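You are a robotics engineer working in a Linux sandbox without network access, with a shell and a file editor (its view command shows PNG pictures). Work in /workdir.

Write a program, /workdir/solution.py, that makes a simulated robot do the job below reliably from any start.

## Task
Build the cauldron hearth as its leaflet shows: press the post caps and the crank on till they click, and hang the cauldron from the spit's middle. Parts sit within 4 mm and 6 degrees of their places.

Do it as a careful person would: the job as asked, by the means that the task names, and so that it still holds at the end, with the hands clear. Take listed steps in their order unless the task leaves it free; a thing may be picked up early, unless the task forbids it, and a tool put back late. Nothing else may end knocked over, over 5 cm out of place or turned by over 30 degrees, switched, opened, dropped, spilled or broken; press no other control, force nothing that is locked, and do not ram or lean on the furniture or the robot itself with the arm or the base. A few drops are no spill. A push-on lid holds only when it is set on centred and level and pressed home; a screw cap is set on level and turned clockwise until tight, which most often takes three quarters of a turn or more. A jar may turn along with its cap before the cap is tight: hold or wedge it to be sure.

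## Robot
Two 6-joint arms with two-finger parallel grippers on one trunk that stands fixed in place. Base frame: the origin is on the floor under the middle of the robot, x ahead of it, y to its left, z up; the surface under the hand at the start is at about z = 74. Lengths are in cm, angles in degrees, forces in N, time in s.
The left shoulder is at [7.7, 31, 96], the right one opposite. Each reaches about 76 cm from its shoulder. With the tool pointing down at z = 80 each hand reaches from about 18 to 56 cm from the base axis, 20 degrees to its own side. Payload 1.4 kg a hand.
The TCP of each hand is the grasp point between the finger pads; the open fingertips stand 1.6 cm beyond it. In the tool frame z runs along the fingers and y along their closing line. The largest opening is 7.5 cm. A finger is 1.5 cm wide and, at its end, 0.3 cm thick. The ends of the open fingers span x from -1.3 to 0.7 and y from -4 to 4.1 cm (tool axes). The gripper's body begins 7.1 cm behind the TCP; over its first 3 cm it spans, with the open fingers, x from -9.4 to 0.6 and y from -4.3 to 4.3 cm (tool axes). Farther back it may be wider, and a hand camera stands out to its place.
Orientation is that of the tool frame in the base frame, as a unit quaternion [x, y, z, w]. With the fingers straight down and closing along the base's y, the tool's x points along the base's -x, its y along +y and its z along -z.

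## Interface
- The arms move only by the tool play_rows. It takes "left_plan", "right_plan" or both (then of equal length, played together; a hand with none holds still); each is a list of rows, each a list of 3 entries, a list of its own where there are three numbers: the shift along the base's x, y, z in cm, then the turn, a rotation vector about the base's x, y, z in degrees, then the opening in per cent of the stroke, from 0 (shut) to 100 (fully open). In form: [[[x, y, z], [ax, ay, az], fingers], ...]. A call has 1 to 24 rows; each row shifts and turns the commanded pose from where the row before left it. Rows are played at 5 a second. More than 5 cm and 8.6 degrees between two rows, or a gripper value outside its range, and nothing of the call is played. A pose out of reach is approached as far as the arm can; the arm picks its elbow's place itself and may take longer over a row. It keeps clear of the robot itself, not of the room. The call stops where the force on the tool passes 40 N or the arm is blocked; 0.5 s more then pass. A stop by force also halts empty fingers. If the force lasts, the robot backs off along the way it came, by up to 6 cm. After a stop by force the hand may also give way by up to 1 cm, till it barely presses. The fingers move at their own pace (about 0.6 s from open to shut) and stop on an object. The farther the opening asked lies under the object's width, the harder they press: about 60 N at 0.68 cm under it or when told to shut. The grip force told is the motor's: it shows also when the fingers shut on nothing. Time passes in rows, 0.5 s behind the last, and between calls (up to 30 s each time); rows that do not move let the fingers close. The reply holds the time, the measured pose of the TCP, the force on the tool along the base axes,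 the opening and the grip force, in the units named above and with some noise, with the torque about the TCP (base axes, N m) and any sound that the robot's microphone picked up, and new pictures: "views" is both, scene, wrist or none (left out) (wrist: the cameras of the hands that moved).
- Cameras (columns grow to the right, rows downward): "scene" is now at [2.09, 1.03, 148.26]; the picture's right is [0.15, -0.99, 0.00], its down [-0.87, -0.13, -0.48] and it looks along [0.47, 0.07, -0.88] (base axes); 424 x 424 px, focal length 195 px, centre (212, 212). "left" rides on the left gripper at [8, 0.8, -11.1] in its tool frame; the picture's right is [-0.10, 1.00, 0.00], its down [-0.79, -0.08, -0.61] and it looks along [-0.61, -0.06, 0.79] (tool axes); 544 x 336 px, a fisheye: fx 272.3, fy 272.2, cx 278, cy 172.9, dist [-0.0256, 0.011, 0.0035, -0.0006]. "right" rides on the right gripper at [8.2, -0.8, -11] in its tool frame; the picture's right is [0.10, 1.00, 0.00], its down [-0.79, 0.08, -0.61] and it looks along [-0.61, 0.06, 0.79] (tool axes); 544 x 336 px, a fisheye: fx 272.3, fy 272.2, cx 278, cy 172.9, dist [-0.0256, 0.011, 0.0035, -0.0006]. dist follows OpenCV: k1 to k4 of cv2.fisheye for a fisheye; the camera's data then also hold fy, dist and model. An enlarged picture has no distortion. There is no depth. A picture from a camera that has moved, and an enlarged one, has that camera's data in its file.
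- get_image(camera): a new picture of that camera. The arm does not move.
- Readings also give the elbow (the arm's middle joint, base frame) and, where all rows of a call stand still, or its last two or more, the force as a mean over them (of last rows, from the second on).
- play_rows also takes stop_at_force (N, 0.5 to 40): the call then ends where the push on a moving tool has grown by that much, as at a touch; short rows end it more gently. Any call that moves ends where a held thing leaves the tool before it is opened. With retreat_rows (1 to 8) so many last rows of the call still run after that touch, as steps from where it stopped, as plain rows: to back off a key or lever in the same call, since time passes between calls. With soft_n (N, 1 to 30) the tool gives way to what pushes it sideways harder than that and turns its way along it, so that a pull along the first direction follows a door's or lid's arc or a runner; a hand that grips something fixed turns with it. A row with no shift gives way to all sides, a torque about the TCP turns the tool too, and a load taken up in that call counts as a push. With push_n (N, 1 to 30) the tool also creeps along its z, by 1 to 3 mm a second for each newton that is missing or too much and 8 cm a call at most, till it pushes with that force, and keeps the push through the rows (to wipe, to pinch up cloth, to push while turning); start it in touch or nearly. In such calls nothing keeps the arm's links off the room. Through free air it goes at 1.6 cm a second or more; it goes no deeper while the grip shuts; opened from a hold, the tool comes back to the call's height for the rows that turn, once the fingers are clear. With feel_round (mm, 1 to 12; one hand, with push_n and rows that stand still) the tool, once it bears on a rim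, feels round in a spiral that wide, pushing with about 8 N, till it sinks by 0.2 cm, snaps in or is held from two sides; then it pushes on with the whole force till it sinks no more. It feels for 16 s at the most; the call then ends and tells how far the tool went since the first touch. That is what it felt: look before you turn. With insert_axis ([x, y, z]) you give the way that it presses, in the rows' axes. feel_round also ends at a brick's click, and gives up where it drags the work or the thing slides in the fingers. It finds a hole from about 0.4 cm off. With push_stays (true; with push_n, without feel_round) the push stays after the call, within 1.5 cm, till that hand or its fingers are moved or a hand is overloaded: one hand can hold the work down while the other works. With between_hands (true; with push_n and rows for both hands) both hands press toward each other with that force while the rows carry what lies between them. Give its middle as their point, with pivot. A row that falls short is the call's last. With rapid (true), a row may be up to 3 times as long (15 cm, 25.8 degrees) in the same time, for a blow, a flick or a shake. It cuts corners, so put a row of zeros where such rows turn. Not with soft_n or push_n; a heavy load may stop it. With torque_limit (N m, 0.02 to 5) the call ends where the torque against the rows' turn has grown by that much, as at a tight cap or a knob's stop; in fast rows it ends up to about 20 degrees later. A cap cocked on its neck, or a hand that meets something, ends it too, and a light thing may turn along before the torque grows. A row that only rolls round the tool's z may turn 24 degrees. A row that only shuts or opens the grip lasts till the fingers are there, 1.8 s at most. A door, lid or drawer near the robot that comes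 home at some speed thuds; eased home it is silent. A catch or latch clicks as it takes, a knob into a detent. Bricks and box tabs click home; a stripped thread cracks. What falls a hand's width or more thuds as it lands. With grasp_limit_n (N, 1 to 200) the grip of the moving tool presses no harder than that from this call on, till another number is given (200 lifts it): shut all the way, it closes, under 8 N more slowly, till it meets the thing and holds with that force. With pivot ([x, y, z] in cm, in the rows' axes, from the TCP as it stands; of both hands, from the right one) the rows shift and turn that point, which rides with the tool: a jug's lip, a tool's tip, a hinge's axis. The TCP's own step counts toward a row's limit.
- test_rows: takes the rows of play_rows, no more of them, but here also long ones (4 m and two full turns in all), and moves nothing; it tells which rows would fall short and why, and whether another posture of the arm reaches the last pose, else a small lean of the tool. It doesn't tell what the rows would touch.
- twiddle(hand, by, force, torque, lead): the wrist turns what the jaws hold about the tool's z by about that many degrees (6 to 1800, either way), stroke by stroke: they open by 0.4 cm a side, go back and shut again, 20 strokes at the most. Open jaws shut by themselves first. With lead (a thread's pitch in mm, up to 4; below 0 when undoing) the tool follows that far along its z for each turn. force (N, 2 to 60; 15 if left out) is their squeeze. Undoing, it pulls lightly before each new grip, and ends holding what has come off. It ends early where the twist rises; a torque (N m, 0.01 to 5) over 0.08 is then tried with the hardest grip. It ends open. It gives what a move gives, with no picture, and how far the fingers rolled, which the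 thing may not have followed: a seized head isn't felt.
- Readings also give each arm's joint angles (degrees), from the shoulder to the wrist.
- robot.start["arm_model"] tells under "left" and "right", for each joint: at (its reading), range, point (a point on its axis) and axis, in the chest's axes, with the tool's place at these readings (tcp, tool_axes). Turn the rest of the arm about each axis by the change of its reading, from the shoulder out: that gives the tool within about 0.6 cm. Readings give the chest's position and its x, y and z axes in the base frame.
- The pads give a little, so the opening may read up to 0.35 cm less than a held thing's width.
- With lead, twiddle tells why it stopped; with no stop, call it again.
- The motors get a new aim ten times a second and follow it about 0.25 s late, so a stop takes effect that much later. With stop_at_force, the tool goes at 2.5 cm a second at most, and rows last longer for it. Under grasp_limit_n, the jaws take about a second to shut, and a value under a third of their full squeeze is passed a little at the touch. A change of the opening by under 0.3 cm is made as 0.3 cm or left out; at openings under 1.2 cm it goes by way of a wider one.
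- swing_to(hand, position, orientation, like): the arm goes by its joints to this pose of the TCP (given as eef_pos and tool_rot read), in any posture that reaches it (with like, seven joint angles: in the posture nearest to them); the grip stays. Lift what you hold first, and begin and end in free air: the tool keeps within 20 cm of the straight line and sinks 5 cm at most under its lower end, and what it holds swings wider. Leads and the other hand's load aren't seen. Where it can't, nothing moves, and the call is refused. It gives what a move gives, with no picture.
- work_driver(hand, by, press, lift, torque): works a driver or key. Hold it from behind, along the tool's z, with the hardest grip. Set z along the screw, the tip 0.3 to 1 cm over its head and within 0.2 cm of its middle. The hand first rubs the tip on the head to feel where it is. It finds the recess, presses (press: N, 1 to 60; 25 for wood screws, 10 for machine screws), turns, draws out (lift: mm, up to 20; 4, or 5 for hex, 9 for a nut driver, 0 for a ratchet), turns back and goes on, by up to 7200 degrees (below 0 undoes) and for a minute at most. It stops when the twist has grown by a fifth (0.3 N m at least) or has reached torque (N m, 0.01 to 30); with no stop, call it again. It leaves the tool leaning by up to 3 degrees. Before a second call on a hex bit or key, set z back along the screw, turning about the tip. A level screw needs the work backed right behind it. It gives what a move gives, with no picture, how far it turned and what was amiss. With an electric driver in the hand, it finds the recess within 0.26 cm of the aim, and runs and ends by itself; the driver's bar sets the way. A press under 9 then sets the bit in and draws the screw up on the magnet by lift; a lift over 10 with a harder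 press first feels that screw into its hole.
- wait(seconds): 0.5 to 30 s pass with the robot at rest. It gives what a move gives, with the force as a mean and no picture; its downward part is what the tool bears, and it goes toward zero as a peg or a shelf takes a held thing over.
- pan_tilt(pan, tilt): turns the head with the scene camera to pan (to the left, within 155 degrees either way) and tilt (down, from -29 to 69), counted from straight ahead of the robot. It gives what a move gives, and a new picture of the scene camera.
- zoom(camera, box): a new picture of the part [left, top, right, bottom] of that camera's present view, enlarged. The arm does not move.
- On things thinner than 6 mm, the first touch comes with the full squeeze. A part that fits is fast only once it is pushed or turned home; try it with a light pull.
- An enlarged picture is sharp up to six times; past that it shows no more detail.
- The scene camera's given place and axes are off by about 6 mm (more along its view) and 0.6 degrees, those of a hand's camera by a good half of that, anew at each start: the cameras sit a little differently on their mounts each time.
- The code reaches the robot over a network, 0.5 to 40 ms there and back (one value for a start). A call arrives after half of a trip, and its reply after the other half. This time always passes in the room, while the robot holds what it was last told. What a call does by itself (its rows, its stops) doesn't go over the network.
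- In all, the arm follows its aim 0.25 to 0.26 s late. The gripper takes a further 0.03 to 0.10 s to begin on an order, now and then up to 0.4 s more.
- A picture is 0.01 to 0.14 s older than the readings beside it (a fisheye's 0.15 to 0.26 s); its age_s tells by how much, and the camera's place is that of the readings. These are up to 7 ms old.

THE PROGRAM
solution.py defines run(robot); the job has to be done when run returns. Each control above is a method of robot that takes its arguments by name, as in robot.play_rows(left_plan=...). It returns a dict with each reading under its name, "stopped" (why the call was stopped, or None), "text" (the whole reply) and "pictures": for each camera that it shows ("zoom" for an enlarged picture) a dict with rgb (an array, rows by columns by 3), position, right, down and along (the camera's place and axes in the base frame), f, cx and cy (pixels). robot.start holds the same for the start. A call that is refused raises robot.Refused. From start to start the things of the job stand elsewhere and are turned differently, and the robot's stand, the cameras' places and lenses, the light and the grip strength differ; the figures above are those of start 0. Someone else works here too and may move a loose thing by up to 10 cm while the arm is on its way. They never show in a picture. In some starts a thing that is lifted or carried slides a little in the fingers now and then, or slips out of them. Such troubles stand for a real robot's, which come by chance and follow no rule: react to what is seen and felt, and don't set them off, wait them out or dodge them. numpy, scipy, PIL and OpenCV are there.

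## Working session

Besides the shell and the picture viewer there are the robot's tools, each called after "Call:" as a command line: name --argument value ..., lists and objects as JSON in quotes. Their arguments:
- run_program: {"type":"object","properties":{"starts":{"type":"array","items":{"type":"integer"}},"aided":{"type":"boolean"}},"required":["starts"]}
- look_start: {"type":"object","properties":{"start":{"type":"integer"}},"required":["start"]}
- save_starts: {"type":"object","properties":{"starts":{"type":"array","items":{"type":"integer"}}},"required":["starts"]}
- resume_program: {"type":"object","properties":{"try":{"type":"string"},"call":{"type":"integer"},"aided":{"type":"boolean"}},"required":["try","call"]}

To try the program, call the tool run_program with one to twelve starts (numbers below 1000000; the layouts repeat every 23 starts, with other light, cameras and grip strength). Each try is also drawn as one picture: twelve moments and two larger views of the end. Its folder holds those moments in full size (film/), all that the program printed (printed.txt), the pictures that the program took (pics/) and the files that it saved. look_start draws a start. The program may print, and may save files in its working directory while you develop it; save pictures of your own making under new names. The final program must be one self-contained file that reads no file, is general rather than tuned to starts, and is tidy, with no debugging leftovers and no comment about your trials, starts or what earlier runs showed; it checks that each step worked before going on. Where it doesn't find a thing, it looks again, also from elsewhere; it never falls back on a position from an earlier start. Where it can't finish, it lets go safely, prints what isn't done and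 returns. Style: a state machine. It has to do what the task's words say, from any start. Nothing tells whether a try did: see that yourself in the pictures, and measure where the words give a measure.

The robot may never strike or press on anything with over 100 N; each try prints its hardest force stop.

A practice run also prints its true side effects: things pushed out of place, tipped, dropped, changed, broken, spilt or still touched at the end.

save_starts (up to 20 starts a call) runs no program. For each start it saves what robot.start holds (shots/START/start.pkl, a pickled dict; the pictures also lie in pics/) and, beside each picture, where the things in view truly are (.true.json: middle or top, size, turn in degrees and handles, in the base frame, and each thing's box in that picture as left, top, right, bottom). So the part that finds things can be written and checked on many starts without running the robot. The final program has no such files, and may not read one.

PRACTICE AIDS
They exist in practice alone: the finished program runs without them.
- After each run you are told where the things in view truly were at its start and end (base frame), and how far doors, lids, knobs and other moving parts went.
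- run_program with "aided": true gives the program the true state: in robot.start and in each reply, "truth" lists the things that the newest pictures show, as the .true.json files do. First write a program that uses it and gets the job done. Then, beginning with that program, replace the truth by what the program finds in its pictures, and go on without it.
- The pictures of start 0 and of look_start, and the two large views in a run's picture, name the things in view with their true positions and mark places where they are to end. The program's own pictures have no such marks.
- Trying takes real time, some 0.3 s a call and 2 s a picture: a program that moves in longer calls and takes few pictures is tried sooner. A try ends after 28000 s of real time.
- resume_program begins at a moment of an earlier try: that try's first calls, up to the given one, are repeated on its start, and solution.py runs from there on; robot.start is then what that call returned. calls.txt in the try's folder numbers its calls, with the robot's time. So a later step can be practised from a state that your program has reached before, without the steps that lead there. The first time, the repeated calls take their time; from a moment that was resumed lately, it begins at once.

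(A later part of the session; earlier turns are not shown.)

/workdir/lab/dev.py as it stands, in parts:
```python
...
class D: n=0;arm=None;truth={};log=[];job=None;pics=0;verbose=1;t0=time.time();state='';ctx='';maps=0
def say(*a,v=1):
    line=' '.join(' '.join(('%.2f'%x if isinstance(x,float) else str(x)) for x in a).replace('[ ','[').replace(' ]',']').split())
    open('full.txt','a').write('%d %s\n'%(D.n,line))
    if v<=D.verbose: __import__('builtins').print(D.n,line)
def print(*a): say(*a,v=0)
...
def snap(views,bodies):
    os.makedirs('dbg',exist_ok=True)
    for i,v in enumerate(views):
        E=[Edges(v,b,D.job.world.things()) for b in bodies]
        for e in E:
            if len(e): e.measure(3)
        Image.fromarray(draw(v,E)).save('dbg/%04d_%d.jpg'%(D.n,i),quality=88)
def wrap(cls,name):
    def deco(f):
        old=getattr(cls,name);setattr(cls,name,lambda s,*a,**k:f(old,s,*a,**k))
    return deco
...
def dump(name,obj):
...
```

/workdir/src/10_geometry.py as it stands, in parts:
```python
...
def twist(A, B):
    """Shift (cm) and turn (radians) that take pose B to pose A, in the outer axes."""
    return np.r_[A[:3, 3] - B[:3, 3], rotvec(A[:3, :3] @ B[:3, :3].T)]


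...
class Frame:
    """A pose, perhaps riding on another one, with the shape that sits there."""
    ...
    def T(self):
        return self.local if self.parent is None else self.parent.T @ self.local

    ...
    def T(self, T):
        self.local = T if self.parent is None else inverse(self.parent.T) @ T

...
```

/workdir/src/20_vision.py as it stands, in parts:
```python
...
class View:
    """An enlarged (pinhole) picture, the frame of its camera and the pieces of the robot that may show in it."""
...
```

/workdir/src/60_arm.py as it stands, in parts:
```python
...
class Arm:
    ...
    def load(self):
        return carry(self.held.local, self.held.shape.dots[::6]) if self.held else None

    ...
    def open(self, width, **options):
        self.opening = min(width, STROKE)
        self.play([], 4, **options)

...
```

```bash
cd /workdir; sed -n 200,333p src/60_arm.py; ls runs/053_start182 runs/053_start182/pics | head -120 | tr '\n' ' '; cat lab/p.py
```

```text
            self.play([], 3)
            if self.width < self.grip[0] + 0.3:
                return not self.is_empty()
        return False

    # -- looking

    def look(self, point, radius):
        """An enlarged picture of what lies within a radius of a point."""
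        camera = Frame(self.calibration.mount, self.hand)
        x, y, z = d = carry(inverse(camera.T), point)
        f, off_axis = self.lens["f"], max(np.hypot(x, y), 1e-6)
        centre = np.array([self.lens["cx"], self.lens["cy"]]) + f * np.arctan2(off_axis, z) * d[:2] / off_axis
        half = int(np.clip(f * np.arctan2(radius, np.linalg.norm(d)), 50, 160))
        left, top = np.clip(centre, half, self.frame_size - half).astype(int) - half
        box = [int(v) for v in (left, top, left + 2 * half, top + 2 * half)]
        picture = self.robot.zoom(camera=self.name, box=box)["pictures"]["zoom"]
        view = View(self.name, picture, camera, self.screens(0.1) + self.other.screens(0.4))
        view.doubt = self.calibration.doubt(self.q)
        return view

    def viewpoints(self, point, distances, margin, but=()):
        """Poses from which the camera sees a point, the camera's places, and what speaks against each."""
        eye = self.calibration.mount[:3, 3]
        T = np.vstack([pose(GLANCES, point - GLANCES @ (eye + d * PAST_FINGERS)) for d in distances])
        space, eyes = Space(self, alone=True, floor=self.world.headroom()), carry(T, eye)
        cost = space.cost(T, self.width, margin, self.load())
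        live = np.isfinite(cost)
        cost[live] += 12 * Space(self, but, alone=True).screened(eyes[live], point, 1.5)
        cost[live] += np.abs(self.calibration.posture(T[live]) - self.q).max(1) / 100
        return T, eyes, cost + np.repeat(distances, len(GLANCES)) / 4

    def refine(self, views, parts):
        """Fit the hand and some parts to views just taken; gives the support of the slab and of each part."""
        view, things, bodies = views[0], self.world.things(), [self.world.slab] + parts
        self.hand.T = nudge(self.hand.T, FORGETTING * twist(self.calibration.actual(self.q), self.hand.T))
        free = [Free(self.hand, view.doubt)] + [Free(part, part.doubt) for part in parts]
        fits = []
        for shifted in (bodies, parts, []):
            farthest = 0
            for body, variable in zip(bodies, free):
                variable.reset()
                edges = Edges(view, body, things)
                if body in shifted and len(edges) > 25:
                    pixels = best_shift([edges], 0.5 * edges.scale())
                    take_shift([edges], pixels, variable)
                    farthest = max(farthest, np.linalg.norm(pixels))
            edges = fit([(v, body) for body in bodies for v in views], free, things, (12, 8, 5, 3, 3))
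            backing = [support([e for e in edges if e.body is body]) for body in bodies]
            worth = sum(backing) + backing[1] - 0.002 * sum(variable.surprise() for variable in free)
            fits.append((worth, backing, [(variable.frame.local, variable.covariance) for variable in free]))
            if farthest < 6:
                break
        _, backing, ((self.hand.local, _), *found) = max(fits, key=lambda f: f[0])
        self.bias = self.hand.T @ inverse(self.calibration.actual(self.q))
        for part, (part.local, covariance) in zip(parts, found):
            part.doubt = covariance + (about(SLIDE, part.local[:3, 3]) if part is self.held else spread(0.05, 0.3))
        return backing

    def refit(self, views, part, guesses, doubt):
        """Fit a part from each of several guesses at its pose and keep the best; gives its support.

        A pose counts less if little of the part would show in it, or if it is turned far from the first guess."""
        things, fits = self.world.things(), []
        for part.T in guesses:
            free = Free(part, doubt)
            edges = [Edges(views[-1], part, things)]
            take_shift(edges, best_shift(edges, 27), free)
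            edges = fit([(view, part) for view in views], [free], things, (12, 8, 5, 3), 150)
            fits.append((support(edges), sum(len(e) * e.step for e in edges), gap(part.T, guesses[0])[1],
                         part.local, free.covariance + spread(0.1, 1)))
        enough = max(f[1] for f in fits) / 2 + 1
        backing, _, _, part.local, part.doubt = max(fits, key=lambda f: f[0] * min(f[1] / enough, 1) - f[2] / 2500)
        return backing

    def regain(self, views, before):
        """Find the held part again after it has slid or swung far in the fingers; gives its support."""
        pad, down = shift(0, 0, 0.7), unit(-self.hand.T[2, :3] * (1, 0, 1))
        moves = [(degrees, outward * EZ) for degrees in (0, 7, -7, *range(15, 350, 15)) for outward in (0, 0.7)]
        moves += [(degrees, drop * down) for degrees in (0, 10, -10) for drop in (0.6, 1.2, 1.8, 2.4)]
        guesses = [self.hand.T @ pad @ pose(turn(EY, degrees), move) @ inverse(pad) @ before for degrees, move in moves]
        return self.refit(views, self.held, guesses, about(spread((0.4, 0.05, 0.4), (3, 6, 3)), before[:3, 3]))

    def measure(self, views, parts, guesses=()):
        """Settle where some parts are, and the hand that sees them; tells whether the first of them is there."""
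        part, before = parts[0], parts[0].local
        if len(guesses) > 1:
            self.refit(views, part, guesses, part.doubt)
        backing = self.refine(views, parts)[1]
        if backing < 0.63 and part is self.held:
            backing = self.regain(views, before)
        for seated in parts:
            if seated.seat:
                seated.seat.rest(seated)
        part.backing, part.sure = backing, backing > 0.45
        if not part.sure:
            part.local = before
        elif not part.seat:
            return not self.world.flips(part, views[-1:])
        return part.sure

    def sees(self, parts, point=None, guesses=()):
        """Look at a part, and at a point if that is away from it; tells whether it is about where it is thought to be."""
        part = parts[0]
        views = [self.look(part.middle, part.shape.radius + 1.5)]
        if point is not None and np.linalg.norm(point - part.middle) + part.shape.radius > 5:
            views.insert(0, self.look(point, 3.5))
        return self.measure(views, parts, guesses)

    def sight(self, parts, point=None, guesses=()):
        if not self.sees(parts, point, guesses):
            raise Setback(f"the {parts[0].kind.name} isn't where it was")

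    def calibrate(self):
        """Look at the slab from many postures and learn how far the readings are off."""
        slab, calibration = self.world.slab, self.calibration
        for _ in range(16):
            known = len(calibration.views)
            if known == 10:
                break
            margin = 5.0 if known < 2 else 3.0
            T, eyes, cost = self.viewpoints(slab.T[:3, 3], [self.world.rng.uniform(22, 28) + 3 * (known < 2)], margin)
            cost[(eyes - slab.T[:3, 3])[:, 2] < 15] = np.inf
            choice = self.world.rng.permutation(np.flatnonzero(cost < cost.min() + (0.3 if known < 2 else 2.5)))[:60]
            postures = calibration.posture(T[choice])
            news = [calibration.novelty(q) - np.abs(q - self.q).max() / 150 for q in postures]
            self.travel(T[choice[np.argmax(news)]], margin - 1)
            backing, camera, covariance = self.world.find_camera(self.look(slab.T[:3, 3], 12), known < 4)
            if backing > 0.75:
                calibration.learn(self.q, camera, covariance / 2)
                self.hand = Frame(calibration.actual(self.q))
        return len(calibration.views) > 5


runs/053_start182: calls.txt film film.png pics printed.txt solution.py  runs/053_start182/pics: 000_left.json 000_left.png 000_right.json 000_right.png 000_scene.json 000_scene.png 004_scene.json 004_scene.png 005_zoom.json 005_zoom.png 006_zoom.json 006_zoom.png 007_zoom.json 007_zoom.png 008_zoom.json 008_zoom.png 009_zoom.json 009_zoom.png 010_zoom.json 010_zoom.png 013_zoom.json 013_zoom.png 015_zoom.json 015_zoom.png 018_zoom.json 018_zoom.png 022_zoom.json 022_zoom.png 026_zoom.json 026_zoom.png 029_zoom.json 029_zoom.png 031_zoom.json 031_zoom.png 034_zoom.json 034_zoom.png 037_zoom.json 037_zoom.png 039_zoom.json 039_zoom.png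 046_zoom.json 046_zoom.png 049_zoom.json 049_zoom.png 051_zoom.json 051_zoom.png 054_zoom.json 054_zoom.png 057_zoom.json 057_zoom.png 059_zoom.json 059_zoom.png 062_zoom.json 062_zoom.png 066_zoom.json 066_zoom.png 068_zoom.json 068_zoom.png 070_zoom.json 070_zoom.png 073_zoom.json 073_zoom.png 075_zoom.json 075_zoom.png 077_zoom.json 077_zoom.png 080_zoom.json 080_zoom.png 082_zoom.json 082_zoom.png 084_zoom.json 084_zoom.png 087_zoom.json 087_zoom.png 088_zoom.json 088_zoom.png 089_zoom.json 089_zoom.png 090_zoom.json 090_zoom.png 091_zoom.json 091_zoom.png 092_zoom.json 092_zoom.png 094_zoom.json 094_zoom.png 097_zoom.json 097_zoom.png 099_zoom.json 099_zoom.png 101_zoom.json 101_zoom.png 103_zoom.json 103_zoom.png 106_zoom.json 106_zoom.png 108_zoom.json 108_zoom.png 110_zoom.json 110_zoom.png 112_zoom.json 112_zoom.png 115_zoom.json 115_zoom.png 117_zoom.json 117_zoom.png 119_zoom.json 119_zoom.png 121_zoom.json 121_zoom.png 123_zoom.json import sys,glob,numpy as np,cv2
from PIL import Image
run='/workdir/runs/'+sys.argv[1];cols=int(sys.argv[2]);size=1500//cols
Z=[int(l.split()[0]) for l in open(run+'/calls.txt') if l.strip().endswith('zoom')]
F=dict(zip(Z,sorted(glob.glob(run+'/pics/*zoom.png'),key=lambda f:int(f.split('/')[-1].split('_')[0]))))
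N=[]
for a in sys.argv[3:]:
    if '-' in a: x,y=map(int,a.split('-'));N+=[n for n in Z if x<=n<=y]
    else: N.append(int(a))
I=[]
for n in N:
    im=cv2.resize((255*(np.array(Image.open(F[n]).convert('RGB'))/255.)**.75).astype(np.uint8),(size,size),interpolation=cv2.INTER_AREA);cv2.putText(im,str(n),(4,16),0,.55,(255,255,0),2);I.append(im)
while len(I)%cols: I.append(0*I[0])
Image.fromarray(np.vstack([np.hstack(I[i:i+cols]) for i in range(0,len(I),cols)])).save('/tmp/o.png')
```

```bash
cd /workdir && cut -c1-170 runs/053_start182/calls.txt | head -80
```

```text
1 5.0 s play_rows
2 7.6 s play_rows
3 8.7 s pan_tilt
4 8.7 s zoom
5 8.8 s zoom
6 8.8 s zoom
7 8.9 s zoom
8 8.9 s zoom
9 8.9 s zoom
10 19.8 s play_rows
11 19.8 s zoom
12 24.0 s play_rows
13 24.0 s zoom
14 30.6 s play_rows
15 30.6 s zoom
16 35.8 s play_rows
17 38.9 s play_rows
18 39.0 s zoom
19 43.9 s play_rows
20 46.8 s play_rows
21 46.9 s zoom
22 50.5 s play_rows
23 50.5 s zoom
24 52.9 s play_rows
25 53.0 s zoom
26 57.2 s play_rows
27 57.2 s zoom
28 62.7 s play_rows
29 62.8 s zoom
30 66.2 s play_rows
31 66.2 s zoom
32 69.9 s play_rows
33 73.0 s play_rows
34 76.9 s play_rows
35 79.8 s play_rows
36 79.9 s zoom
37 85.7 s play_rows
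38 85.7 s zoom
39 89.9 s play_rows
40 90.0 s zoom
41 97.9 s play_rows
42 97.9 s zoom
43 106.3 s play_rows
44 106.4 s zoom
45 109.2 s play_rows
46 109.2 s zoom
47 112.1 s play_rows
48 112.2 s zoom
49 117.4 s play_rows
50 120.3 s play_rows
51 120.3 s zoom
52 122.7 s play_rows
53 122.7 s zoom
54 124.3 s play_rows
55 124.4 s zoom
56 126.8 s play_rows
57 126.8 s zoom
58 129.2 s play_rows
59 129.2 s zoom
60 131.6 s play_rows
61 131.6 s zoom
62 133.9 s play_rows
63 134.0 s zoom
64 136.3 s play_rows
65 136.3 s zoom
66 138.7 s play_rows
67 138.7 s zoom
68 144.0 s play_rows
69 144.1 s zoom
70 144.1 s zoom
71 144.1 s zoom
72 144.2 s zoom
73 144.2 s zoom
74 144.3 s zoom
75 149.6 s play_rows
76 149.6 s zoom
77 151.9 s play_rows
78 152.0 s zoom
79 154.3 s play_rows
80 154.3 s zoom
```

```bash
cd /workdir && python3 lab/p.py 053_start182 6 11-67; cat lab/d.py | head -60; ls lab
```

```text
exec(open('/workdir/lab/v.py').read())
import os;os.chdir('/tmp')
_src=open('/workdir/lab/dev.py').read()
exec(_src[:_src.index('def wrap(')].replace('def draw(','def ddraw(').replace('(draw(v,E))','(ddraw(v,E))'))
exec(_src[_src.index('def load(name'):_src.index("@wrap(Finder,'inspect')")])
K=make_kinds()
def retone(V):
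    for v in V: v.tone=np.log(cv2.GaussianBlur(v.rgb.astype(np.float32),(0,0),0.8)+14)@TINTS.T
    return V
def over(views,bodies,world,size=400):
    out=[]
    for v in views:
        E=[Edges(v,b,world.things()) for b in bodies]
        for e in E:
            if len(e): e.measure(3)
        out.append(ddraw(v,E,size))
    return out
import json
def mosaic(run,first=0):
    F=sorted(glob.glob(run+'/pics/*zoom.png'),key=lambda f:int(f.split('/')[-1].split('_')[0]))[first:first+6]
    c=json.load(open(F[0][:-3]+'json'));I=[np.array(Image.open(f).convert('RGB')) for f in F]
    c['rgb']=np.vstack([np.hstack(I[:3]),np.hstack(I[3:])]);return View('scene',c,Frame(camera_pose(c)))
def truth0(layout): return json.load(open(f'/workdir/shots/{layout}/pics/000_scene.true.json'))['things']
def pic(run,call):
    Z=[int(l.split()[0]) for l in open(run+'/calls.txt') if l.strip().endswith('zoom')]
    f=sorted(glob.glob(run+'/pics/*zoom.png'),key=lambda f:int(f.split('/')[-1].split('_')[0]))[Z.index(call)]
    c=json.load(open(f[:-3]+'json'));c['rgb']=np.array(Image.open(f).convert('RGB'));return c
def hview(run,call,arm):
    v=View(arm.name,pic(run,call),Frame(arm.calibration.mount,arm.hand),arm.screens(0.1)+arm.other.screens(0.4));v.doubt=arm.calibration.doubt(arm.q);return v
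def see(run,n):
    arm,V,parts,t,off,st=load('/workdir/runs/%s/see/%04d.pkl'%(run,n),None,K);return arm,retone(V),parts,t,off
agree.py
base.py
d.py
dev.py
e1.py
e10.py
e11.py
e2.py
e3.py
e4.py
e5.py
e6.py
e7.py
e8.py
e9.py
ed.py
fake.py
lab2.py
lean.py
lg.py
loc.py
mc.py
mfit.py
off.py
p.py
pfit.py
pot.py
potfit.py
pumpfit.py
ray.py
reloc.py
replay.py
restfit.py
s.py
scale.py
shapes.py
sp.py
tr.py
trk.py
unused.py
v.py
why.py
x1.py
```

View /tmp/o.png

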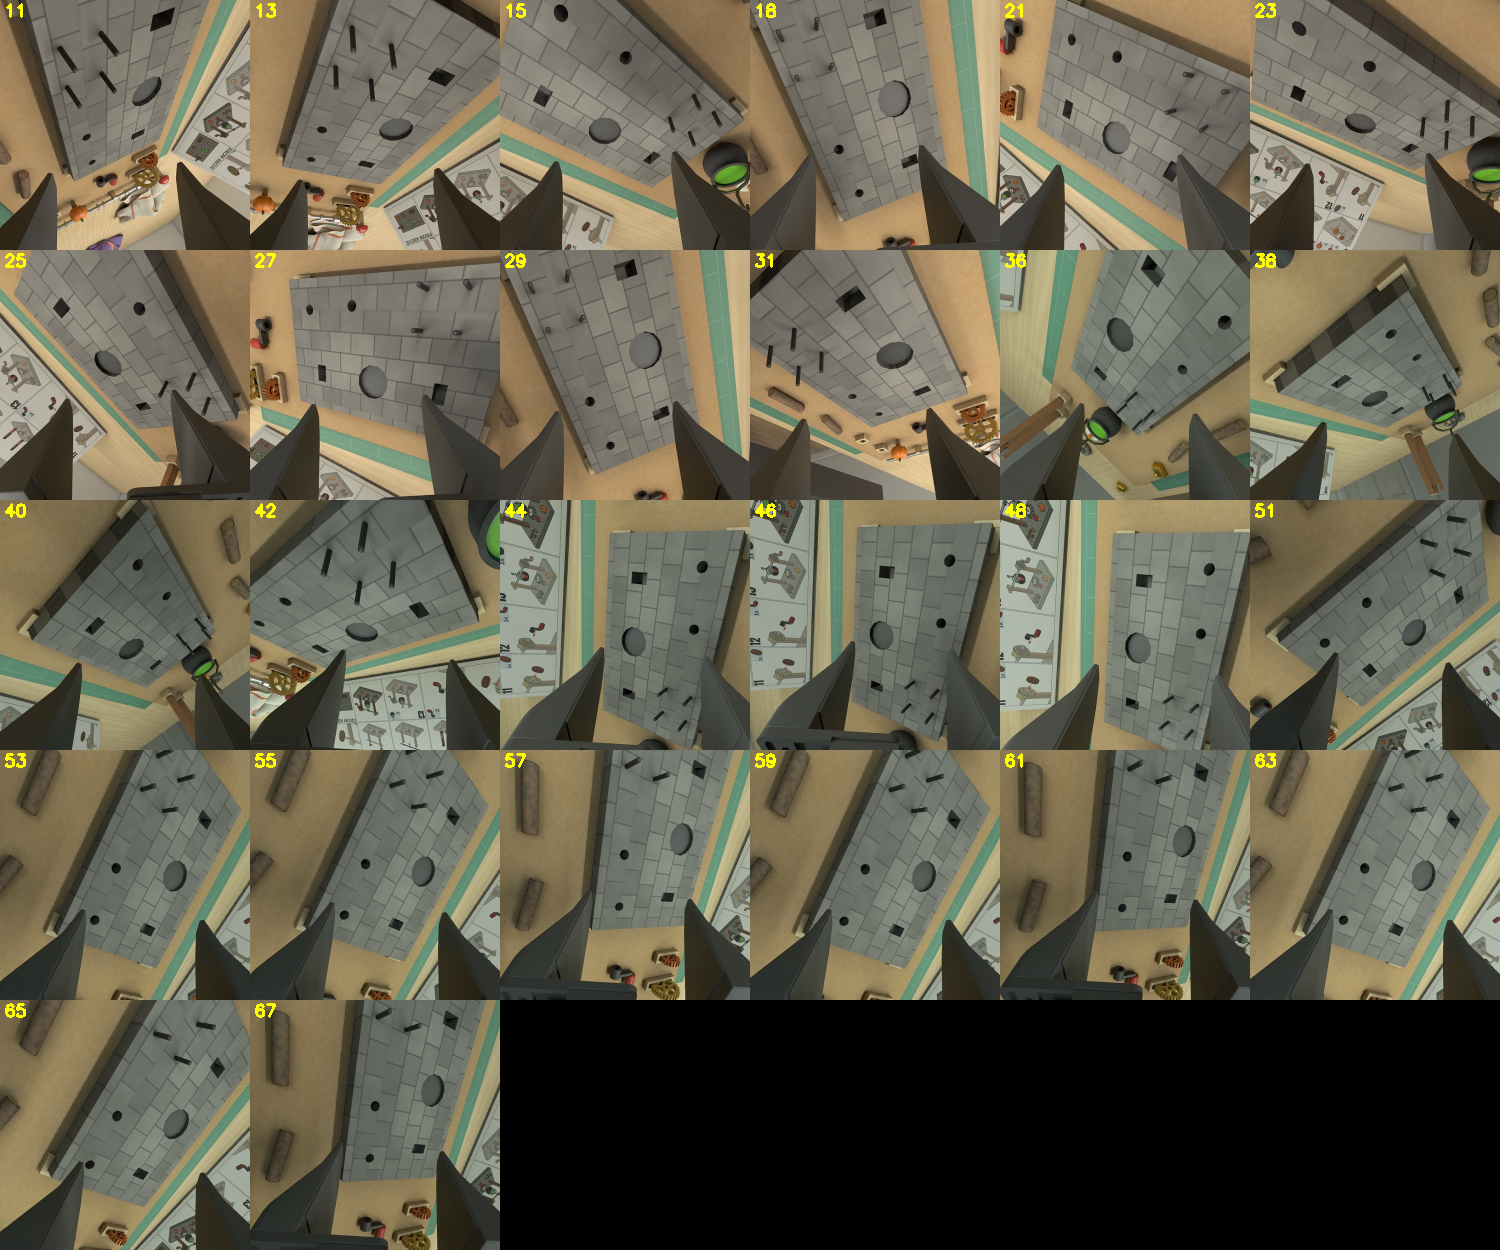

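```bash
cd /workdir && cat dev.sh; sed -n 1,140p lab/dev.py | cut -c1-220; sed -n 125,162p src/40_kinematics.py
```

```text
#!/bin/bash
# dev.sh "python dict items"  [extra.py]
cd /workdir; (cat src/*.py lab/dev.py $2; echo "CFG=dict($1)") > solution.py; python3 -m py_compile solution.py


# ================= development wrapper (not part of the final program)
import pickle,time,os,traceback,sys
from PIL import Image
np.set_printoptions(precision=2,suppress=True,linewidth=190)
NAME={'flame':'flame light','ring':'fire ring','toadstool':'little toadstool','pumpkin':'little pumpkin','cap':'post cap','cauldron':'hook cauldron','log':'fire log','post':'forked post','spit':'spit bar','big gear':'big
class D: n=0;arm=None;truth={};log=[];job=None;pics=0;verbose=1;t0=time.time();state='';ctx='';maps=0
def say(*a,v=1):
    line=' '.join(' '.join(('%.2f'%x if isinstance(x,float) else str(x)) for x in a).replace('[ ','[').replace(' ]',']').split())
    open('full.txt','a').write('%d %s\n'%(D.n,line))
    if v<=D.verbose: __import__('builtins').print(D.n,line)
def print(*a): say(*a,v=0)
class Proxy:
    def __init__(s,r): s._r=r;s.start=r.start;s.Refused=r.Refused
    def __getattr__(s,name):
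        def f(**kw):
            r=getattr(s._r,name)(**kw);D.n+=1
            if 'truth' in r: D.truth=r['truth']
            if name=='play_rows':
                extra=[l for l in r['text'].split('\n') if not l.startswith(('left_','right_','chest','head','time','truth','stops so far')) and 'joints allow' not in l]
                if extra: say('  >',' | '.join(extra)[:260],v=2)
            return r
        return f
def true_of(part):
    t=[t for t in D.truth if t['name']==NAME[part.kind.name]]
    return min(t,key=lambda t:np.linalg.norm(t['centre']-part.middle)) if t else None
def vs_truth(part):
    t=true_of(part)
    if not t: return ''
    w=D.job.world;tilt=angle(part.T[:3,2],EZ)
    e=part.middle+D.off-t['centre'];a=D.job.arm if part.parent is not w.slab else D.arm;r=part.middle-(a.hand.T@a.calibration.mount)[:3,3] if a else EZ
    return 'e %s tilt %.1f/%s ray %.1f%%'%(e,tilt,t['tilt'],100*(e@r)/(r@r))
D.off=np.zeros(3)
def draw(view,edges,size=400):
    k=size/max(view.rgb.shape[:2]);im=cv2.resize((255*(view.rgb/255.)**.8).astype(np.uint8),None,fx=k,fy=k,interpolation=cv2.INTER_AREA)
    for e in edges:
        if e.view is view and len(e):
            good=np.abs(e.miss())<1.5 if hasattr(e,'found') else np.ones(len(e),bool)
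            for p,g in zip(e.pixels[::2],good[::2]): cv2.circle(im,tuple(np.round(((p+.5)*k-.5)*16).astype(int)),12,(0,255,255) if g else (255,0,255),-1,cv2.LINE_AA,4)
    cv2.putText(im,'%d %s'%(D.n,D.state),(4,14),0,.45,(255,255,0));return im
def snap(views,bodies):
    os.makedirs('dbg',exist_ok=True)
    for i,v in enumerate(views):
        E=[Edges(v,b,D.job.world.things()) for b in bodies]
        for e in E:
            if len(e): e.measure(3)
        Image.fromarray(draw(v,E)).save('dbg/%04d_%d.jpg'%(D.n,i),quality=88)
def wrap(cls,name):
    def deco(f):
        old=getattr(cls,name);setattr(cls,name,lambda s,*a,**k:f(old,s,*a,**k))
    return deco
@wrap(Arm,'refine')
def _(old,s,views,parts,*a,**k):
    os.makedirs('see',exist_ok=True);V=[]
    for m in views: v=View.__new__(View);v.__dict__=dict(m.__dict__,tone=None);v.__dict__.pop('light',0);V.append(v)
    if D.truth: dump('see/%04d.pkl'%D.n,(s,V,parts,true_of(parts[0]),D.off,D.state))
    D.arm=s;h,l=s.hand.T.copy(),[p.local.copy() for p in parts];r=old(s,views,parts,*a,**k);snap(views,[s.world.slab]+parts)
    x=twist(parts[0].local,l[0]);j=D.job
    say('  see',parts[0].kind.name,np.array(r),'h %.2f'%gap(s.hand.T,h)[0],'p %.2f %.1f'%gap(parts[0].local,l[0]),vs_truth(parts[0]),v=2);return r
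@wrap(Arm,'read')
def _(old,s,r):
    old(s,r);j=D.job
    D.log.append((D.n,s.name,D.state,s.q,s.command,s.force,np.array(r[s.name+'_torque']),s.width))
    if j and D.state=='press' and s is not j.arm: say('   other',twist(s.hand.T,j.anchor)[:3],'F',s.force.round(1),v=3)
    if j and j.part is not None and s.held is j.part and D.state in('insert','push','press','swing','release','hang','roll_aside'):
        T=j.part.kind.nearest(j.seat.T,j.part.T);x=twist(j.part.T@shift(j.seat.tip),T@shift(j.seat.tip))
        say('   at',x[:3],np.degrees(x[3:]).round(1),'F',s.force.round(1),'w',s.width,v=3)
@wrap(Calibration,'learn')
def _(old,s,q,c,cov):
    x=twist(c,s.actual(q)@s.mount);old(s,q,c,cov);say('  cal',q.round(),x[:3],np.degrees(x[3:]),v=3)
def dump(name,obj):
    class P(pickle.Pickler):
        def persistent_id(s,o):
            if isinstance(o,Proxy) or getattr(o,'__name__','')=='f': return ('robot',)
            if isinstance(o,Kind): return ('kind',o.name)
            for k in D.job.world.kinds.values():
                if o is k.shape: return ('shape',k.name)
            if isinstance(o,type) and o.__name__ in globals() and globals()[o.__name__] is o and o.__module__==Frame.__module__: return ('class',o.__name__)
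    with open(name,'wb') as f: P(f).dump(obj)
def load(name,robot,K):
    class U(pickle.Unpickler):
        def persistent_load(s,i): return robot if i[0]=='robot' else K[i[1]] if i[0]=='kind' else K[i[1]].shape if i[0]=='shape' else globals()[i[1]]
    return U(open(name,'rb')).load()
@wrap(Finder,'inspect')
def _(old,s,part):
    D.keep=[];r=old(s,part);say('inspect',part.kind.name,r,np.array(D.last),part.middle.round(1),vs_truth(part),v=2);return r
@wrap(World,'locate')
def _(old,s,part,maps,spot,*a,**k):
    r=D.last=old(s,part,maps,spot,*a,**k)
    if len(maps)>1:
        snap([m.view for m in maps],[part]);os.makedirs('loc',exist_ok=True);V=[]
        for m in maps: v=View.__new__(View);v.__dict__=dict(m.view.__dict__,tone=None);v.__dict__.pop('light',0);V.append(v)
        dump('loc/%04d.pkl'%D.n,(s,part,V,spot,true_of(part),D.off))
    else: say('  guess',part.kind.name,np.array(r),part.middle.round(1),v=3)
    return r
@wrap(Seat,'miss')
def _(old,s,part):
    D.miss=old(s,part)
    if D.state=='check': say('  miss',np.array(D.miss),v=2)
    return D.miss
D.dropped=set()
@wrap(Job,'lift')
def _(old,s,arm):
    old(s,arm);i=s.seats.index(s.seat)
    if i in CFG.get('drop',()) and i not in D.dropped and s.part.kind is s.seat.kind:
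        D.dropped.add(i);g=np.random.default_rng(int(arm.q[0]*1000)%9999+i)
        to=unit((s.seat.T[:3,3]-s.part.middle)*(1,1,0))
        try:
            T=shift(to*g.uniform(0,4)+EZ*g.uniform(0.5,3))@arm.hand.T@pose(turn(unit(g.normal(size=3)),g.uniform(0,12)))
            if np.isfinite(Space(arm,alone=True,lenient=True).cost(T[None],arm.width,.3,arm.load())[0]): arm.glide(T)
        except Setback: pass
        arm.held.attach(s.world.slab);arm.held=None;s.part.found=s.part.sure=False
        arm.open(min(STROKE,arm.width+1.5))
        raise Setback('TEST DROP '+s.part.kind.name)
_plan=plan_pick
def plan_pick(arms,part,seat,*more):
    r=_plan(arms,part,seat,*more)
    if r: a,k,t=r;G=part.kind.grips;say('plan',part.kind.name,a.name,'w',G.widths[k],'pad',carry(G.poses[k,0],(0,0,.9)).round(1),'z',(part.T@G.poses[k,t])[:3,2].round(1),'off',G.stand_offs[k],v=2)
    return r
def run(robot):
    px=Proxy(robot);D.verbose=CFG.get('v',1)
    if CFG.get('resume'):
        job,name,D.n,D.off=load(CFG['resume'],px,make_kinds());job.__dict__.pop('recover',0);job.__dict__.pop('report',0);job.__dict__.pop('give_up',0);state=getattr(job,CFG.get('state',name))
        fresh=make_seats(job.world)
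        for a,b in zip(job.seats,fresh):
            b.part,b.turn,b.clicked=a.part,a.turn,a.clicked
            if a.part: a.part.seat=b
            if job.seat is a: job.seat=b
        job.seats=fresh
        for b in fresh:
            if b.part: b.rest(b.part)
        for k,v in dict(anchor=None,tries=0).items(): job.__dict__.setdefault(k,v)
        job.robot=px;job.finder.surveyed=True;job.finder.__dict__.setdefault('in_vain',[])
        for p in job.world.parts: p.__dict__.setdefault('origin',p.local);p.__dict__.setdefault('backing',1.0)
        for a in job.arms: a.__dict__.setdefault('grip',None);a.__dict__.setdefault('contact',np.zeros(3))
        job.world.__dict__.setdefault('clicked',False)
    else: job=Job(px);state=job.survey
    D.job=job;os.makedirs('ck',exist_ok=True)
    if 'only' in CFG: job.seats=[s for i,s in enumerate(job.seats) if i in CFG['only']]
        return q - self.errors(q - np.degrees(self.x[:6]))

    def jacobian(self, q, point):
        """How a frame at this point of the hand moves with each unknown, and the play's covariance."""
        points, axes, T = self.chain.links(q + self.errors(q))
        joints = np.c_[np.cross(axes, point - points), axes].T
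        foot = np.eye(6)
        foot[:3, 3:] = np.cross(np.eye(3), point - self.chain.foot).T
        play = (joints * self.PLAY ** 2) @ joints.T + spread(0.03, 0.04)
        return np.c_[joints, joints * self.loads(q), foot, np.kron(np.eye(2), T[:3, :3])], play

    def doubt(self, q):
        """Covariance of the hand's true pose in this posture."""
        J, play = self.jacobian(q, self.actual(q)[:3, 3])
        return J[:, :18] @ self.covariance[:18, :18] @ J[:, :18].T + play

    def novelty(self, q):
        """How much a view from this posture would teach."""
        J, play = self.jacobian(q, self.actual(q)[:3, 3])
        return np.linalg.slogdet(np.eye(6) + np.linalg.solve(play, J @ self.covariance @ J.T))[1]

    def learn(self, q, camera, covariance):
        """Take in one measured pose of the camera."""
        self.views.append((q, camera, covariance))
        for _ in range(3 if len(self.views) < 4 else 1):
            H = np.linalg.inv(self.prior)
            b = -H @ self.x
            for posture, seen, noise in self.views:
                J, play = self.jacobian(posture, seen[:3, 3])
                miss = twist(seen, self.actual(posture) @ self.mount)
                W = np.linalg.inv(noise + play)
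                if len(self.views) > 4:
                    W = W / (1 + miss @ W @ miss / 25)
                H, b = H + J.T @ W @ J, b + J.T @ W @ miss
            self.covariance = np.linalg.inv(H)
            self.x = self.x + self.covariance @ b
```

```bash
cd /workdir && sed -n 140,175p lab/dev.py | cut -c1-240; cat > /tmp/extra.py <<'EOF'
@wrap(World,'find_camera')
def _(old,s,view,far):
    given=view.camera.T.copy();os.makedirs('cam',exist_ok=True)
    v=View.__new__(View);v.__dict__=dict(view.__dict__,tone=None);v.__dict__.pop('light',0)
    dump('cam/%04d.pkl'%D.n,(s,v,far))
    r=old(s,view,far);x=twist(r[1],given)
    view.camera=Frame(r[1]);snap([view],[s.slab])
    say('  findcam',view.source,far,r[0],x[:3],np.degrees(x[3:]),v=2);return r
EOF
cp /tmp/extra.py lab/camdbg.py
```

```text
    if 'only' in CFG: job.seats=[s for i,s in enumerate(job.seats) if i in CFG['only']]
    if 'prep' in CFG: state=CFG['prep'](job,state) or state
    def traced(state):
        def f():
            D.state=state.__name__;t=time.time()
            if D.state in CFG.get('stop',()): return None
            if D.state in('choose','inspect','carry','insert','hang','push','recover'): dump('ck/%04d_%s.pkl'%(D.n,D.state),(job,D.state,D.n,D.off))
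            nxt=state()
            if D.state=='survey' and D.truth:
                t0=[t for t in D.truth if t['name']=='spit crank']
                if t0: D.off=np.r_[np.array(t0[0]['centre'][:2])+(1.1,21)-job.world.slab.T[:2,3],0]
            if D.state=='check' and job.part.seat:
                t=true_of(job.part);say('placed',job.part.kind.name,'miss',np.array(D.miss),'true off',(np.array(t['centre'])-D.off-carry(job.seat.T,job.part.shape.centre)).round(1) if t else '','%ds'%(time.time()-D.t0),v=2)
            else: say('-',D.state,'%.0fs'%(time.time()-t),v=2)
            return traced(nxt) if nxt else None
        return f
    job.recover=traced(job.recover)
    job.give_up=traced(job.give_up)
    try: job.run(traced(state))
    except Exception: print(traceback.format_exc()[-1200:])
    pickle.dump(D.log,open('log.pkl','wb'));say('end','%ds'%(time.time()-D.t0))
```

```bash
cd /workdir && ./dev.sh "v=0,stop=('inspect',)" lab/camdbg.py && tail -3 solution.py | cut -c1-100
```

```text
    view.camera=Frame(r[1]);snap([view],[s.slab])
    say('  findcam',view.source,far,r[0],x[:3],np.degrees(x[3:]),v=2);return r
CFG=dict(v=0,stop=('inspect',))
```

Call:
run_program --starts '[182,188]' --aided true

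```text
start 182: the program ran to its end; ended at 138 s after 62 calls; force stops 0; side effects: none; picture: runs/054_start182/film.png
truly, at the start (base frame, cm): flame light middle [36.8, 21.5, 76.8], turned -175.0 degrees; fire ring middle [37.1, 36.5, 74.7], turned -124.0 degrees; forked post middle [46.1, 27.0, 83.0], turned -90.0 degrees; forked post middle [46.1, 21.2, 83.0], turned 0.0 degrees; spit bar middle [34.8, -33.0, 76.5], turned -90.0 degrees; big spit gear middle [45.3, -26.9, 77.4], turned 180.0 degrees; little spit gear middle [45.3, -21.4, 76.6], turned 180.0 degrees; hook cauldron middle [36.1, 13.5, 79.9], turned -179.0 degrees; fire log middle [24.5, 6.5, 75.6], turned 177.0 degrees; fire log middle [24.5, -3.0, 75.6], turned 176.0 degrees; fire log middle [24.5, -12.5, 75.6], turned 176.0 degrees; little pumpkin middle [29.8, -26.9, 77.2], turned 44.0 degrees; little toadstool middle [51.2, -33.5, 76.5], turned 131.0 degrees; post cap middle [21.4, 37.7, 75.1], turned -47.0 degrees; post cap middle [22.7, 14.5, 76.0], turned -117.0 degrees; spit crank middle [37.2, -24.0, 75.7], turned 0.0 degrees
truly, at the end (base frame, cm): flame light middle [36.8, 21.5, 76.8], turned -175.0 degrees; fire ring middle [37.1, 36.5, 74.7], turned -124.0 degrees; forked post middle [46.1, 27.0, 83.0], turned -90.0 degrees; forked post middle [46.1, 21.2, 83.0], turned 0.0 degrees; spit bar middle [34.8, -33.0, 76.5], turned -90.0 degrees; big spit gear middle [45.3, -26.9, 77.4], turned 180.0 degrees; little spit gear middle [45.3, -21.4, 76.6], turned 180.0 degrees; hook cauldron middle [36.1, 13.5, 79.9], turned -179.0 degrees; fire log middle [24.5, 6.5, 75.6], turned 177.0 degrees; fire log middle [24.5, -3.0, 75.6], turned 176.0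 degrees; fire log middle [24.5, -12.5, 75.6], turned 176.0 degrees; little pumpkin middle [29.8, -26.9, 77.2], turned 44.0 degrees; little toadstool middle [51.2, -33.5, 76.5], turned 131.0 degrees; post cap middle [21.4, 37.7, 75.1], turned -47.0 degrees; post cap middle [22.7, 14.5, 76.0], turned -117.0 degrees; spit crank middle [37.2, -24.0, 75.7], turned 0.0 degrees

start 188: the program ran to its end; ended at 121 s after 58 calls; force stops 0; side effects: none; picture: runs/054_start188/film.png
truly, at the start (base frame, cm): flame light middle [29.6, 27.9, 76.8], turned 130.0 degrees; fire ring middle [52.8, 45.9, 74.7], turned 58.0 degrees; forked post middle [51.1, 37.0, 83.0], turned -90.0 degrees; forked post middle [51.1, 31.2, 83.0], turned 0.0 degrees; spit bar middle [39.8, -23.0, 76.5], turned -90.0 degrees; big spit gear middle [50.3, -16.9, 77.4], turned 180.0 degrees; little spit gear middle [50.3, -11.4, 76.6], turned 180.0 degrees; hook cauldron middle [44.4, 27.7, 79.9], turned 103.0 degrees; fire log middle [29.5, 16.5, 75.6], turned 177.0 degrees; fire log middle [29.5, 7.0, 75.6], turned 177.0 degrees; fire log middle [29.5, -2.5, 75.6], turned 176.0 degrees; little pumpkin middle [26.3, -17.0, 77.2], turned 176.0 degrees; little toadstool middle [33.9, -16.7, 77.4], turned -113.0 degrees; post cap middle [37.5, 50.7, 75.1], turned 175.0 degrees; post cap middle [35.6, 23.4, 76.0], turned 20.0 degrees; spit crank middle [42.2, -14.0, 75.7], turned 0.0 degrees
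truly, at the end (base frame, cm): flame light middle [29.6, 27.9, 76.8], turned 130.0 degrees; fire ring middle [52.8, 45.9, 74.7], turned 58.0 degrees; forked post middle [51.1, 37.0, 83.0], turned -90.0 degrees; forked post middle [51.1, 31.2, 83.0], turned 0.0 degrees; spit bar middle [39.8, -23.0, 76.5], turned -90.0 degrees; big spit gear middle [50.3, -16.9, 77.4], turned 180.0 degrees; little spit gear middle [50.3, -11.4, 76.6], turned 180.0 degrees; hook cauldron middle [44.4, 27.7, 79.9], turned 103.0 degrees; fire log middle [29.5, 16.5, 75.6], turned 177.0 degrees; fire log middle [29.5, 7.0, 75.6], turned 177.0 degrees; fire log middle [29.5, -2.5, 75.6], turned 176.0 degrees; little pumpkin middle [26.3, -17.0, 77.2], turned 176.0 degrees; little toadstool middle [33.9, -16.7, 77.4], turned -113.0 degrees; post cap middle [37.5, 50.7, 75.1], turned 175.0 degrees; post cap middle [35.6, 23.4, 76.0], turned 20.0 degrees; spit crank middle [42.2, -14.0, 75.7], turned 0.0 degrees
```

```bash
cd /workdir && cp old/release_3.py solution.py; for s in 182 188; do echo == $s; grep -E "findcam|setback" runs/054_start$s/full.txt; done; cut -c1-60 runs/054_start182/calls.txt | sed -n 30,62p | tr '\n' ';'
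```

```text
== 182
11 findcam left True 0.93 [-1.13 -0.91 0.32] [-0.99 -1.97 -0.24]
13 findcam left True 0.94 [-0.1 -0.27 -0.19] [0.2 0.4 -0.14]
16 findcam left True 0.93 [0.23 -0.56 -0.17] [0.04 -0.13 -0.04]
19 findcam left True 0.93 [-0.04 0.05 -0.32] [-0.05 -0.02 0.4]
21 findcam left False 0.92 [-0.08 -0.08 0.06] [-0.02 -0.33 -0.25]
23 findcam left False 0.95 [-0.02 0.25 -0.09] [-0.22 -0.23 -0.05]
25 findcam left False 0.94 [-0.22 0.05 -0.07] [-0.01 -0.14 -0.42]
27 findcam left False 0.94 [0.06 -0.02 0.14] [-0.07 0.02 -0.1]
29 findcam left False 0.94 [0.04 0.09 0.05] [-0.07 -0.09 0.1]
31 findcam left False 0.95 [0.02 0.01 -0.12] [0.06 -0.13 0.07]
35 findcam right True 0.73 [-0.9 5.77 1.42] [-0.26 -4.8 1.41]
37 findcam right True 0.73 [-0.95 5.83 1.4] [-0.25 -4.82 1.56]
39 findcam right True 0.50 [-5.48 -0.06 0.83] [0.55 -5.24 1.65]
41 findcam right True 0.50 [-5.53 0.02 0.89] [0.38 -5.35 1.94]
43 findcam right True 0.95 [-1.07 -0.32 1.11] [-0.8 -5.23 1.13]
45 findcam right True 0.94 [0.48 0.28 -0.51] [0.2 0.92 -0.28]
48 findcam right True 0.94 [-0.42 0.24 -0.06] [0.15 0.54 0.39]
50 findcam right True 0.95 [0. 0.02 -0.05] [0.48 -0.23 -0.23]
52 findcam right False 0.94 [-0.24 -0.1 -0.01] [0.23 0.02 0.37]
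54 findcam right False 0.95 [-0.01 0.06 -0.05] [-0.06 0.05 0.07]
56 findcam right False 0.94 [0.05 -0.02 -0.03] [-0.12 0.06 0.31]
58 findcam right False 0.94 [0.02 -0.1 -0.03] [0.02 -0.36 -0.12]
60 findcam right False 0.95 [-0.08 0.11 0.01] [-0.02 0.08 0.09]
62 findcam right False 0.90 [0.07 -0.01 0.05] [-0.18 0.17 -0.17]
== 188
11 findcam left True 0.32 [0.2 -1.58 -0.85] [-2.6 -1.36 0.95]
13 findcam left True 0.31 [1.02 2.25 -0.81] [-1.9 0.65 1.28]
15 findcam left True 0.94 [-1.73 -0.49 0.33] [-4.01 -4.24 0.49]
17 findcam left True 0.95 [-0.17 0.43 -0.68] [-0.41 -0.62 0.08]
19 findcam left True 0.94 [0.25 0.19 -0.31] [-0.34 0.65 0.63]
21 findcam left True 0.94 [0.02 0.04 -0.1] [0.2 -0.05 0.36]
24 findcam left False 0.94 [0.02 -0. 0.01] [-0.04 -0.22 -0.27]
26 findcam left False 0.95 [-0.1 -0.06 0.02] [0.1 0.01 -0.07]
28 findcam left False 0.93 [0.01 0.11 -0.05] [0.11 -0.33 0.01]
30 findcam left False 0.93 [-0.01 0.09 -0.01] [0.04 -0.33 0.13]
32 findcam left False 0.94 [0.02 0.07 -0.01] [0. -0.06 -0.05]
34 findcam left False 0.94 [-0.03 -0.05 0.04] [-0.07 -0.04 -0.08]
37 findcam right True 0.94 [-0.25 -0.28 -0.71] [-3.79 -0.11 1.41]
39 findcam right True 0.94 [-0.13 0.18 0.24] [0.32 -0.14 0.17]
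42 findcam right True 0.94 [0.25 -0.16 -0.47] [0.36 0.79 -0.12]
44 findcam right True 0.93 [-0.11 0.07 -0.08] [-0.04 -0.07 0.04]
46 findcam right False 0.94 [-0.06 0.11 0.07] [-0.08 -0.21 0.19]
49 findcam right False 0.94 [0.01 0.04 -0.11] [0.05 -0.02 -0.2]
51 findcam right False 0.93 [-0.13 0.1 -0.02] [0.02 -0.1 0.04]
53 findcam right False 0.95 [0.12 0.1 0.08] [-0.19 0.22 0.15]
56 findcam right False 0.94 [0.15 -0.13 -0.1] [0.04 0.18 -0.1]
58 findcam right False 0.94 [0.08 -0.05 -0.01] [-0.01 0.08 0.09]
30 67.8 s play_rows;31 67.8 s zoom;32 73.1 s play_rows;33 76.8 s play_rows;34 79.7 s play_rows;35 79.8 s zoom;36 82.8 s play_rows;37 82.8 s zoom;38 86.1 s play_rows;39 86.2 s zoom;40 89.3 s play_rows;41 89.3 s zoom;42 93.1 s play_rows;43 93.1 s zoom;44 97.8 s play_rows;45 97.9 s zoom;46 103.9 s play_rows;47 108.0 s play_rows;48 108.1 s zoom;49 113.4 s play_rows;50 113.5 s zoom;51 118.8 s play_rows;52 118.8 s zoom;53 121.7 s play_rows;54 121.7 s zoom;55 125.6 s play_rows;56 125.6 s zoom;57 129.5 s play_rows;58 129.5 s zoom;59 133.8 s play_rows;60 133.9 s zoom;61 137.7 s play_rows;62 137.8 s zoom;
```

```bash
cd /workdir && grep -n "def best_shift" -A42 src/20_vision.py; grep -n "def support" -A12 src/20_vision.py; sed -n 1,50p src/60_arm.py; python3 -c "
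import json;print(json.load(open('runs/053_start182/pics/046_zoom.json')))"
```

```text
253:def best_shift(edges, reach):
254-    """The shift (pixels) within reach that lays all these edges of one view on the picture's."""
255-    edges = [e for e in edges if len(e)]
256-    if not edges:
257-        return np.zeros(2)
258-    view = edges[0].view
259-    scale = max(1, int(np.ceil(reach / 9)))
260-    tone = cv2.GaussianBlur(view.tone, (0, 0), 0.6 * scale)
261-    du = cv2.Sobel(tone, -1, 1, 0, ksize=1) * scale
262-    dv = cv2.Sobel(tone, -1, 0, 1, ksize=1) * scale
263-    groove = cv2.GaussianBlur(tone[..., 0], (0, 0), 2 * scale) - tone[..., 0]
264-    steps = np.arange(-9, 10) * scale
265-    shifts = np.stack(np.meshgrid(steps, steps), -1).reshape(-1, 2)
266-    score = np.zeros(len(shifts))
267-    for e in edges:
268-        grid, n = e.pixels[:, None] + shifts, e.normal[:, None, None]
269-        a, b = view.sample(grid, du), view.sample(grid, dv)
270-        across = np.linalg.norm(a * n[..., 0] + b * n[..., 1], axis=2)
271-        along = np.linalg.norm(a * n[..., 1] - b * n[..., 0], axis=2)
272-        r = np.maximum(np.where(e.kind[:, None] == JOINT, 3 * view.sample(grid, groove), across - along), 0)
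273-        score += e.step * (r / (r + 0.15)).sum(0)
274-    score *= np.exp(-0.5 * (shifts ** 2).sum(1) / (2.0 * reach) ** 2)
275-    return shifts[score.argmax()].astype(float)
276-
277-
278-def take_shift(edges, pixels, free):
279-    """Move one free frame, as its prior likes best, so that these edges shift by so many pixels."""
280-    e = max(edges, key=len)
281-    if not len(e):
282-        return
283-    C = e.view.camera.T
284-    point = e.world.mean(0)
285-    d = carry(inverse(C), point)
286-    g = np.c_[np.eye(2), -d[:2] / d[2]] * e.view.f / d[2] @ C[:3, :3].T
287-    J = np.c_[g, np.cross(point - free.frame.T[:3, 3], g)] * (1 if e.body.rides_on(free.frame) else -1)
288-    P = np.linalg.inv(free.prior)
289-    free.frame.T = nudge(free.frame.T, P @ J.T @ np.linalg.solve(J @ P @ J.T + np.eye(2), pixels))
290-
291-
177:    def support(self, cm=0.035):
178-        """The share of the outline, rims and joints that is borne out."""
179-        return float(self.borne_out(cm)[self.main].mean()) if self.main.sum() > 3 else 0.0
180-
181-    def evidence(self, flip):
182-        """Of the edges that a flip of the body would take elsewhere, the length borne out less that which isn't."""
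183-        telltale = self.main & (np.abs(self.body.shape.distance(carry(flip, self.points), 0.3)) > 0.15)
184-        return (self.borne_out()[telltale] - 0.55).sum() * self.step / self.scale()
185-
186-
187:def support(edges, cm=0.035):
188-    """The support of one body in several views, each counted by how much of it shows there."""
189-    return float(np.average([e.support(cm) for e in edges], weights=[len(e) + 1e-6 for e in edges]))
190-
191-
192-class Free:
193-    """A frame that a fit may move, with the covariance (in its parent's axes) that it has beforehand."""
194-
195-    def __init__(self, frame, covariance):
196-        self.frame, self.mean, self.covariance = frame, frame.local.copy(), covariance
197-        self.axes = np.kron(np.eye(2), np.eye(3) if frame.parent is None else frame.parent.T[:3, :3])
198-        self.prior = np.linalg.inv(self.axes @ covariance @ self.axes.T)
199-
# ---------------------------------------------------------------- the arms

class Setback(Exception):
    """A step went wrong; the job takes stock and tries again."""


def camera_pose(picture):
    axes = np.c_[picture["right"], picture["down"], picture["along"]]
    return pose(Rotation.from_matrix(axes).as_matrix(), picture["position"])


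# Where a camera looks, in the tool frame, to see past the fingers; and the ways the hand may be turned for it.
PAST_FINGERS = unit((-0.33, 0, 0.94))
GLANCES = np.array([aim(yaw, pitch, roll) for yaw in range(-140, 141, 20) for pitch in range(-15, 61, 15)
                    for roll in range(-30, 31, 15)])

# How far a part may slide in the fingers from one look to the next.
SLIDE = spread((0.1, 0.03, 0.1), (0.6, 1.5, 0.6))
# The share of what the last look told about the hand that the next one has to confirm.
FORGETTING = 0.35
SQUEEZE = 45


class Arm:
    """One arm: where its hand truly is, what it has been told, and what it holds."""

    def __init__(self, robot, world, name):
        self.robot, self.world, self.name = robot, world, name
        self.side = 1 if name == "left" else -1
        self.chain = Chain(self.side)
        self.lens = {key: robot.start["pictures"][name][key] for key in ("f", "cx", "cy")}
        self.frame_size = np.array(np.shape(robot.start["pictures"][name]["rgb"])[1::-1])
        self.command = self.tool(robot.start)
        mount = inverse(self.command) @ camera_pose(robot.start["pictures"][name])
        self.calibration = Calibration(self.chain, mount)
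        self.bias, self.opening = pose(), STROKE
        self.sag, self.heading = np.zeros((2, 6))
        self.effort, self.contact = np.zeros((2, 3))
        self.held = self.other = self.grip = None
        self.read(robot.start)
        self.goal = self.q

    def tool(self, reply):
        return pose(Rotation.from_quat(reply[self.name + "_tool_rot"]).as_matrix(), reply[self.name + "_eef_pos"])

    def read(self, reply):
        self.reading, self.width = self.tool(reply), reply[self.name + "_width"]
        self.force = np.array(reply.get(self.name + "_mean force", reply[self.name + "_ft_force"]))
        self.q = self.chain.inverse(self.reading)
        self.hand = Frame(self.bias @ self.calibration.actual(self.q))
{'position': [34.11, -21.25, 94.75], 'right': [-0.7647, -0.3987, -0.5061], 'down': [-0.638, 0.3592, 0.681], 'along': [-0.0898, 0.8438, -0.5291], 'f': 475.2, 'cx': 295.9, 'cy': 401.3, 'age_s': 0.231}
```

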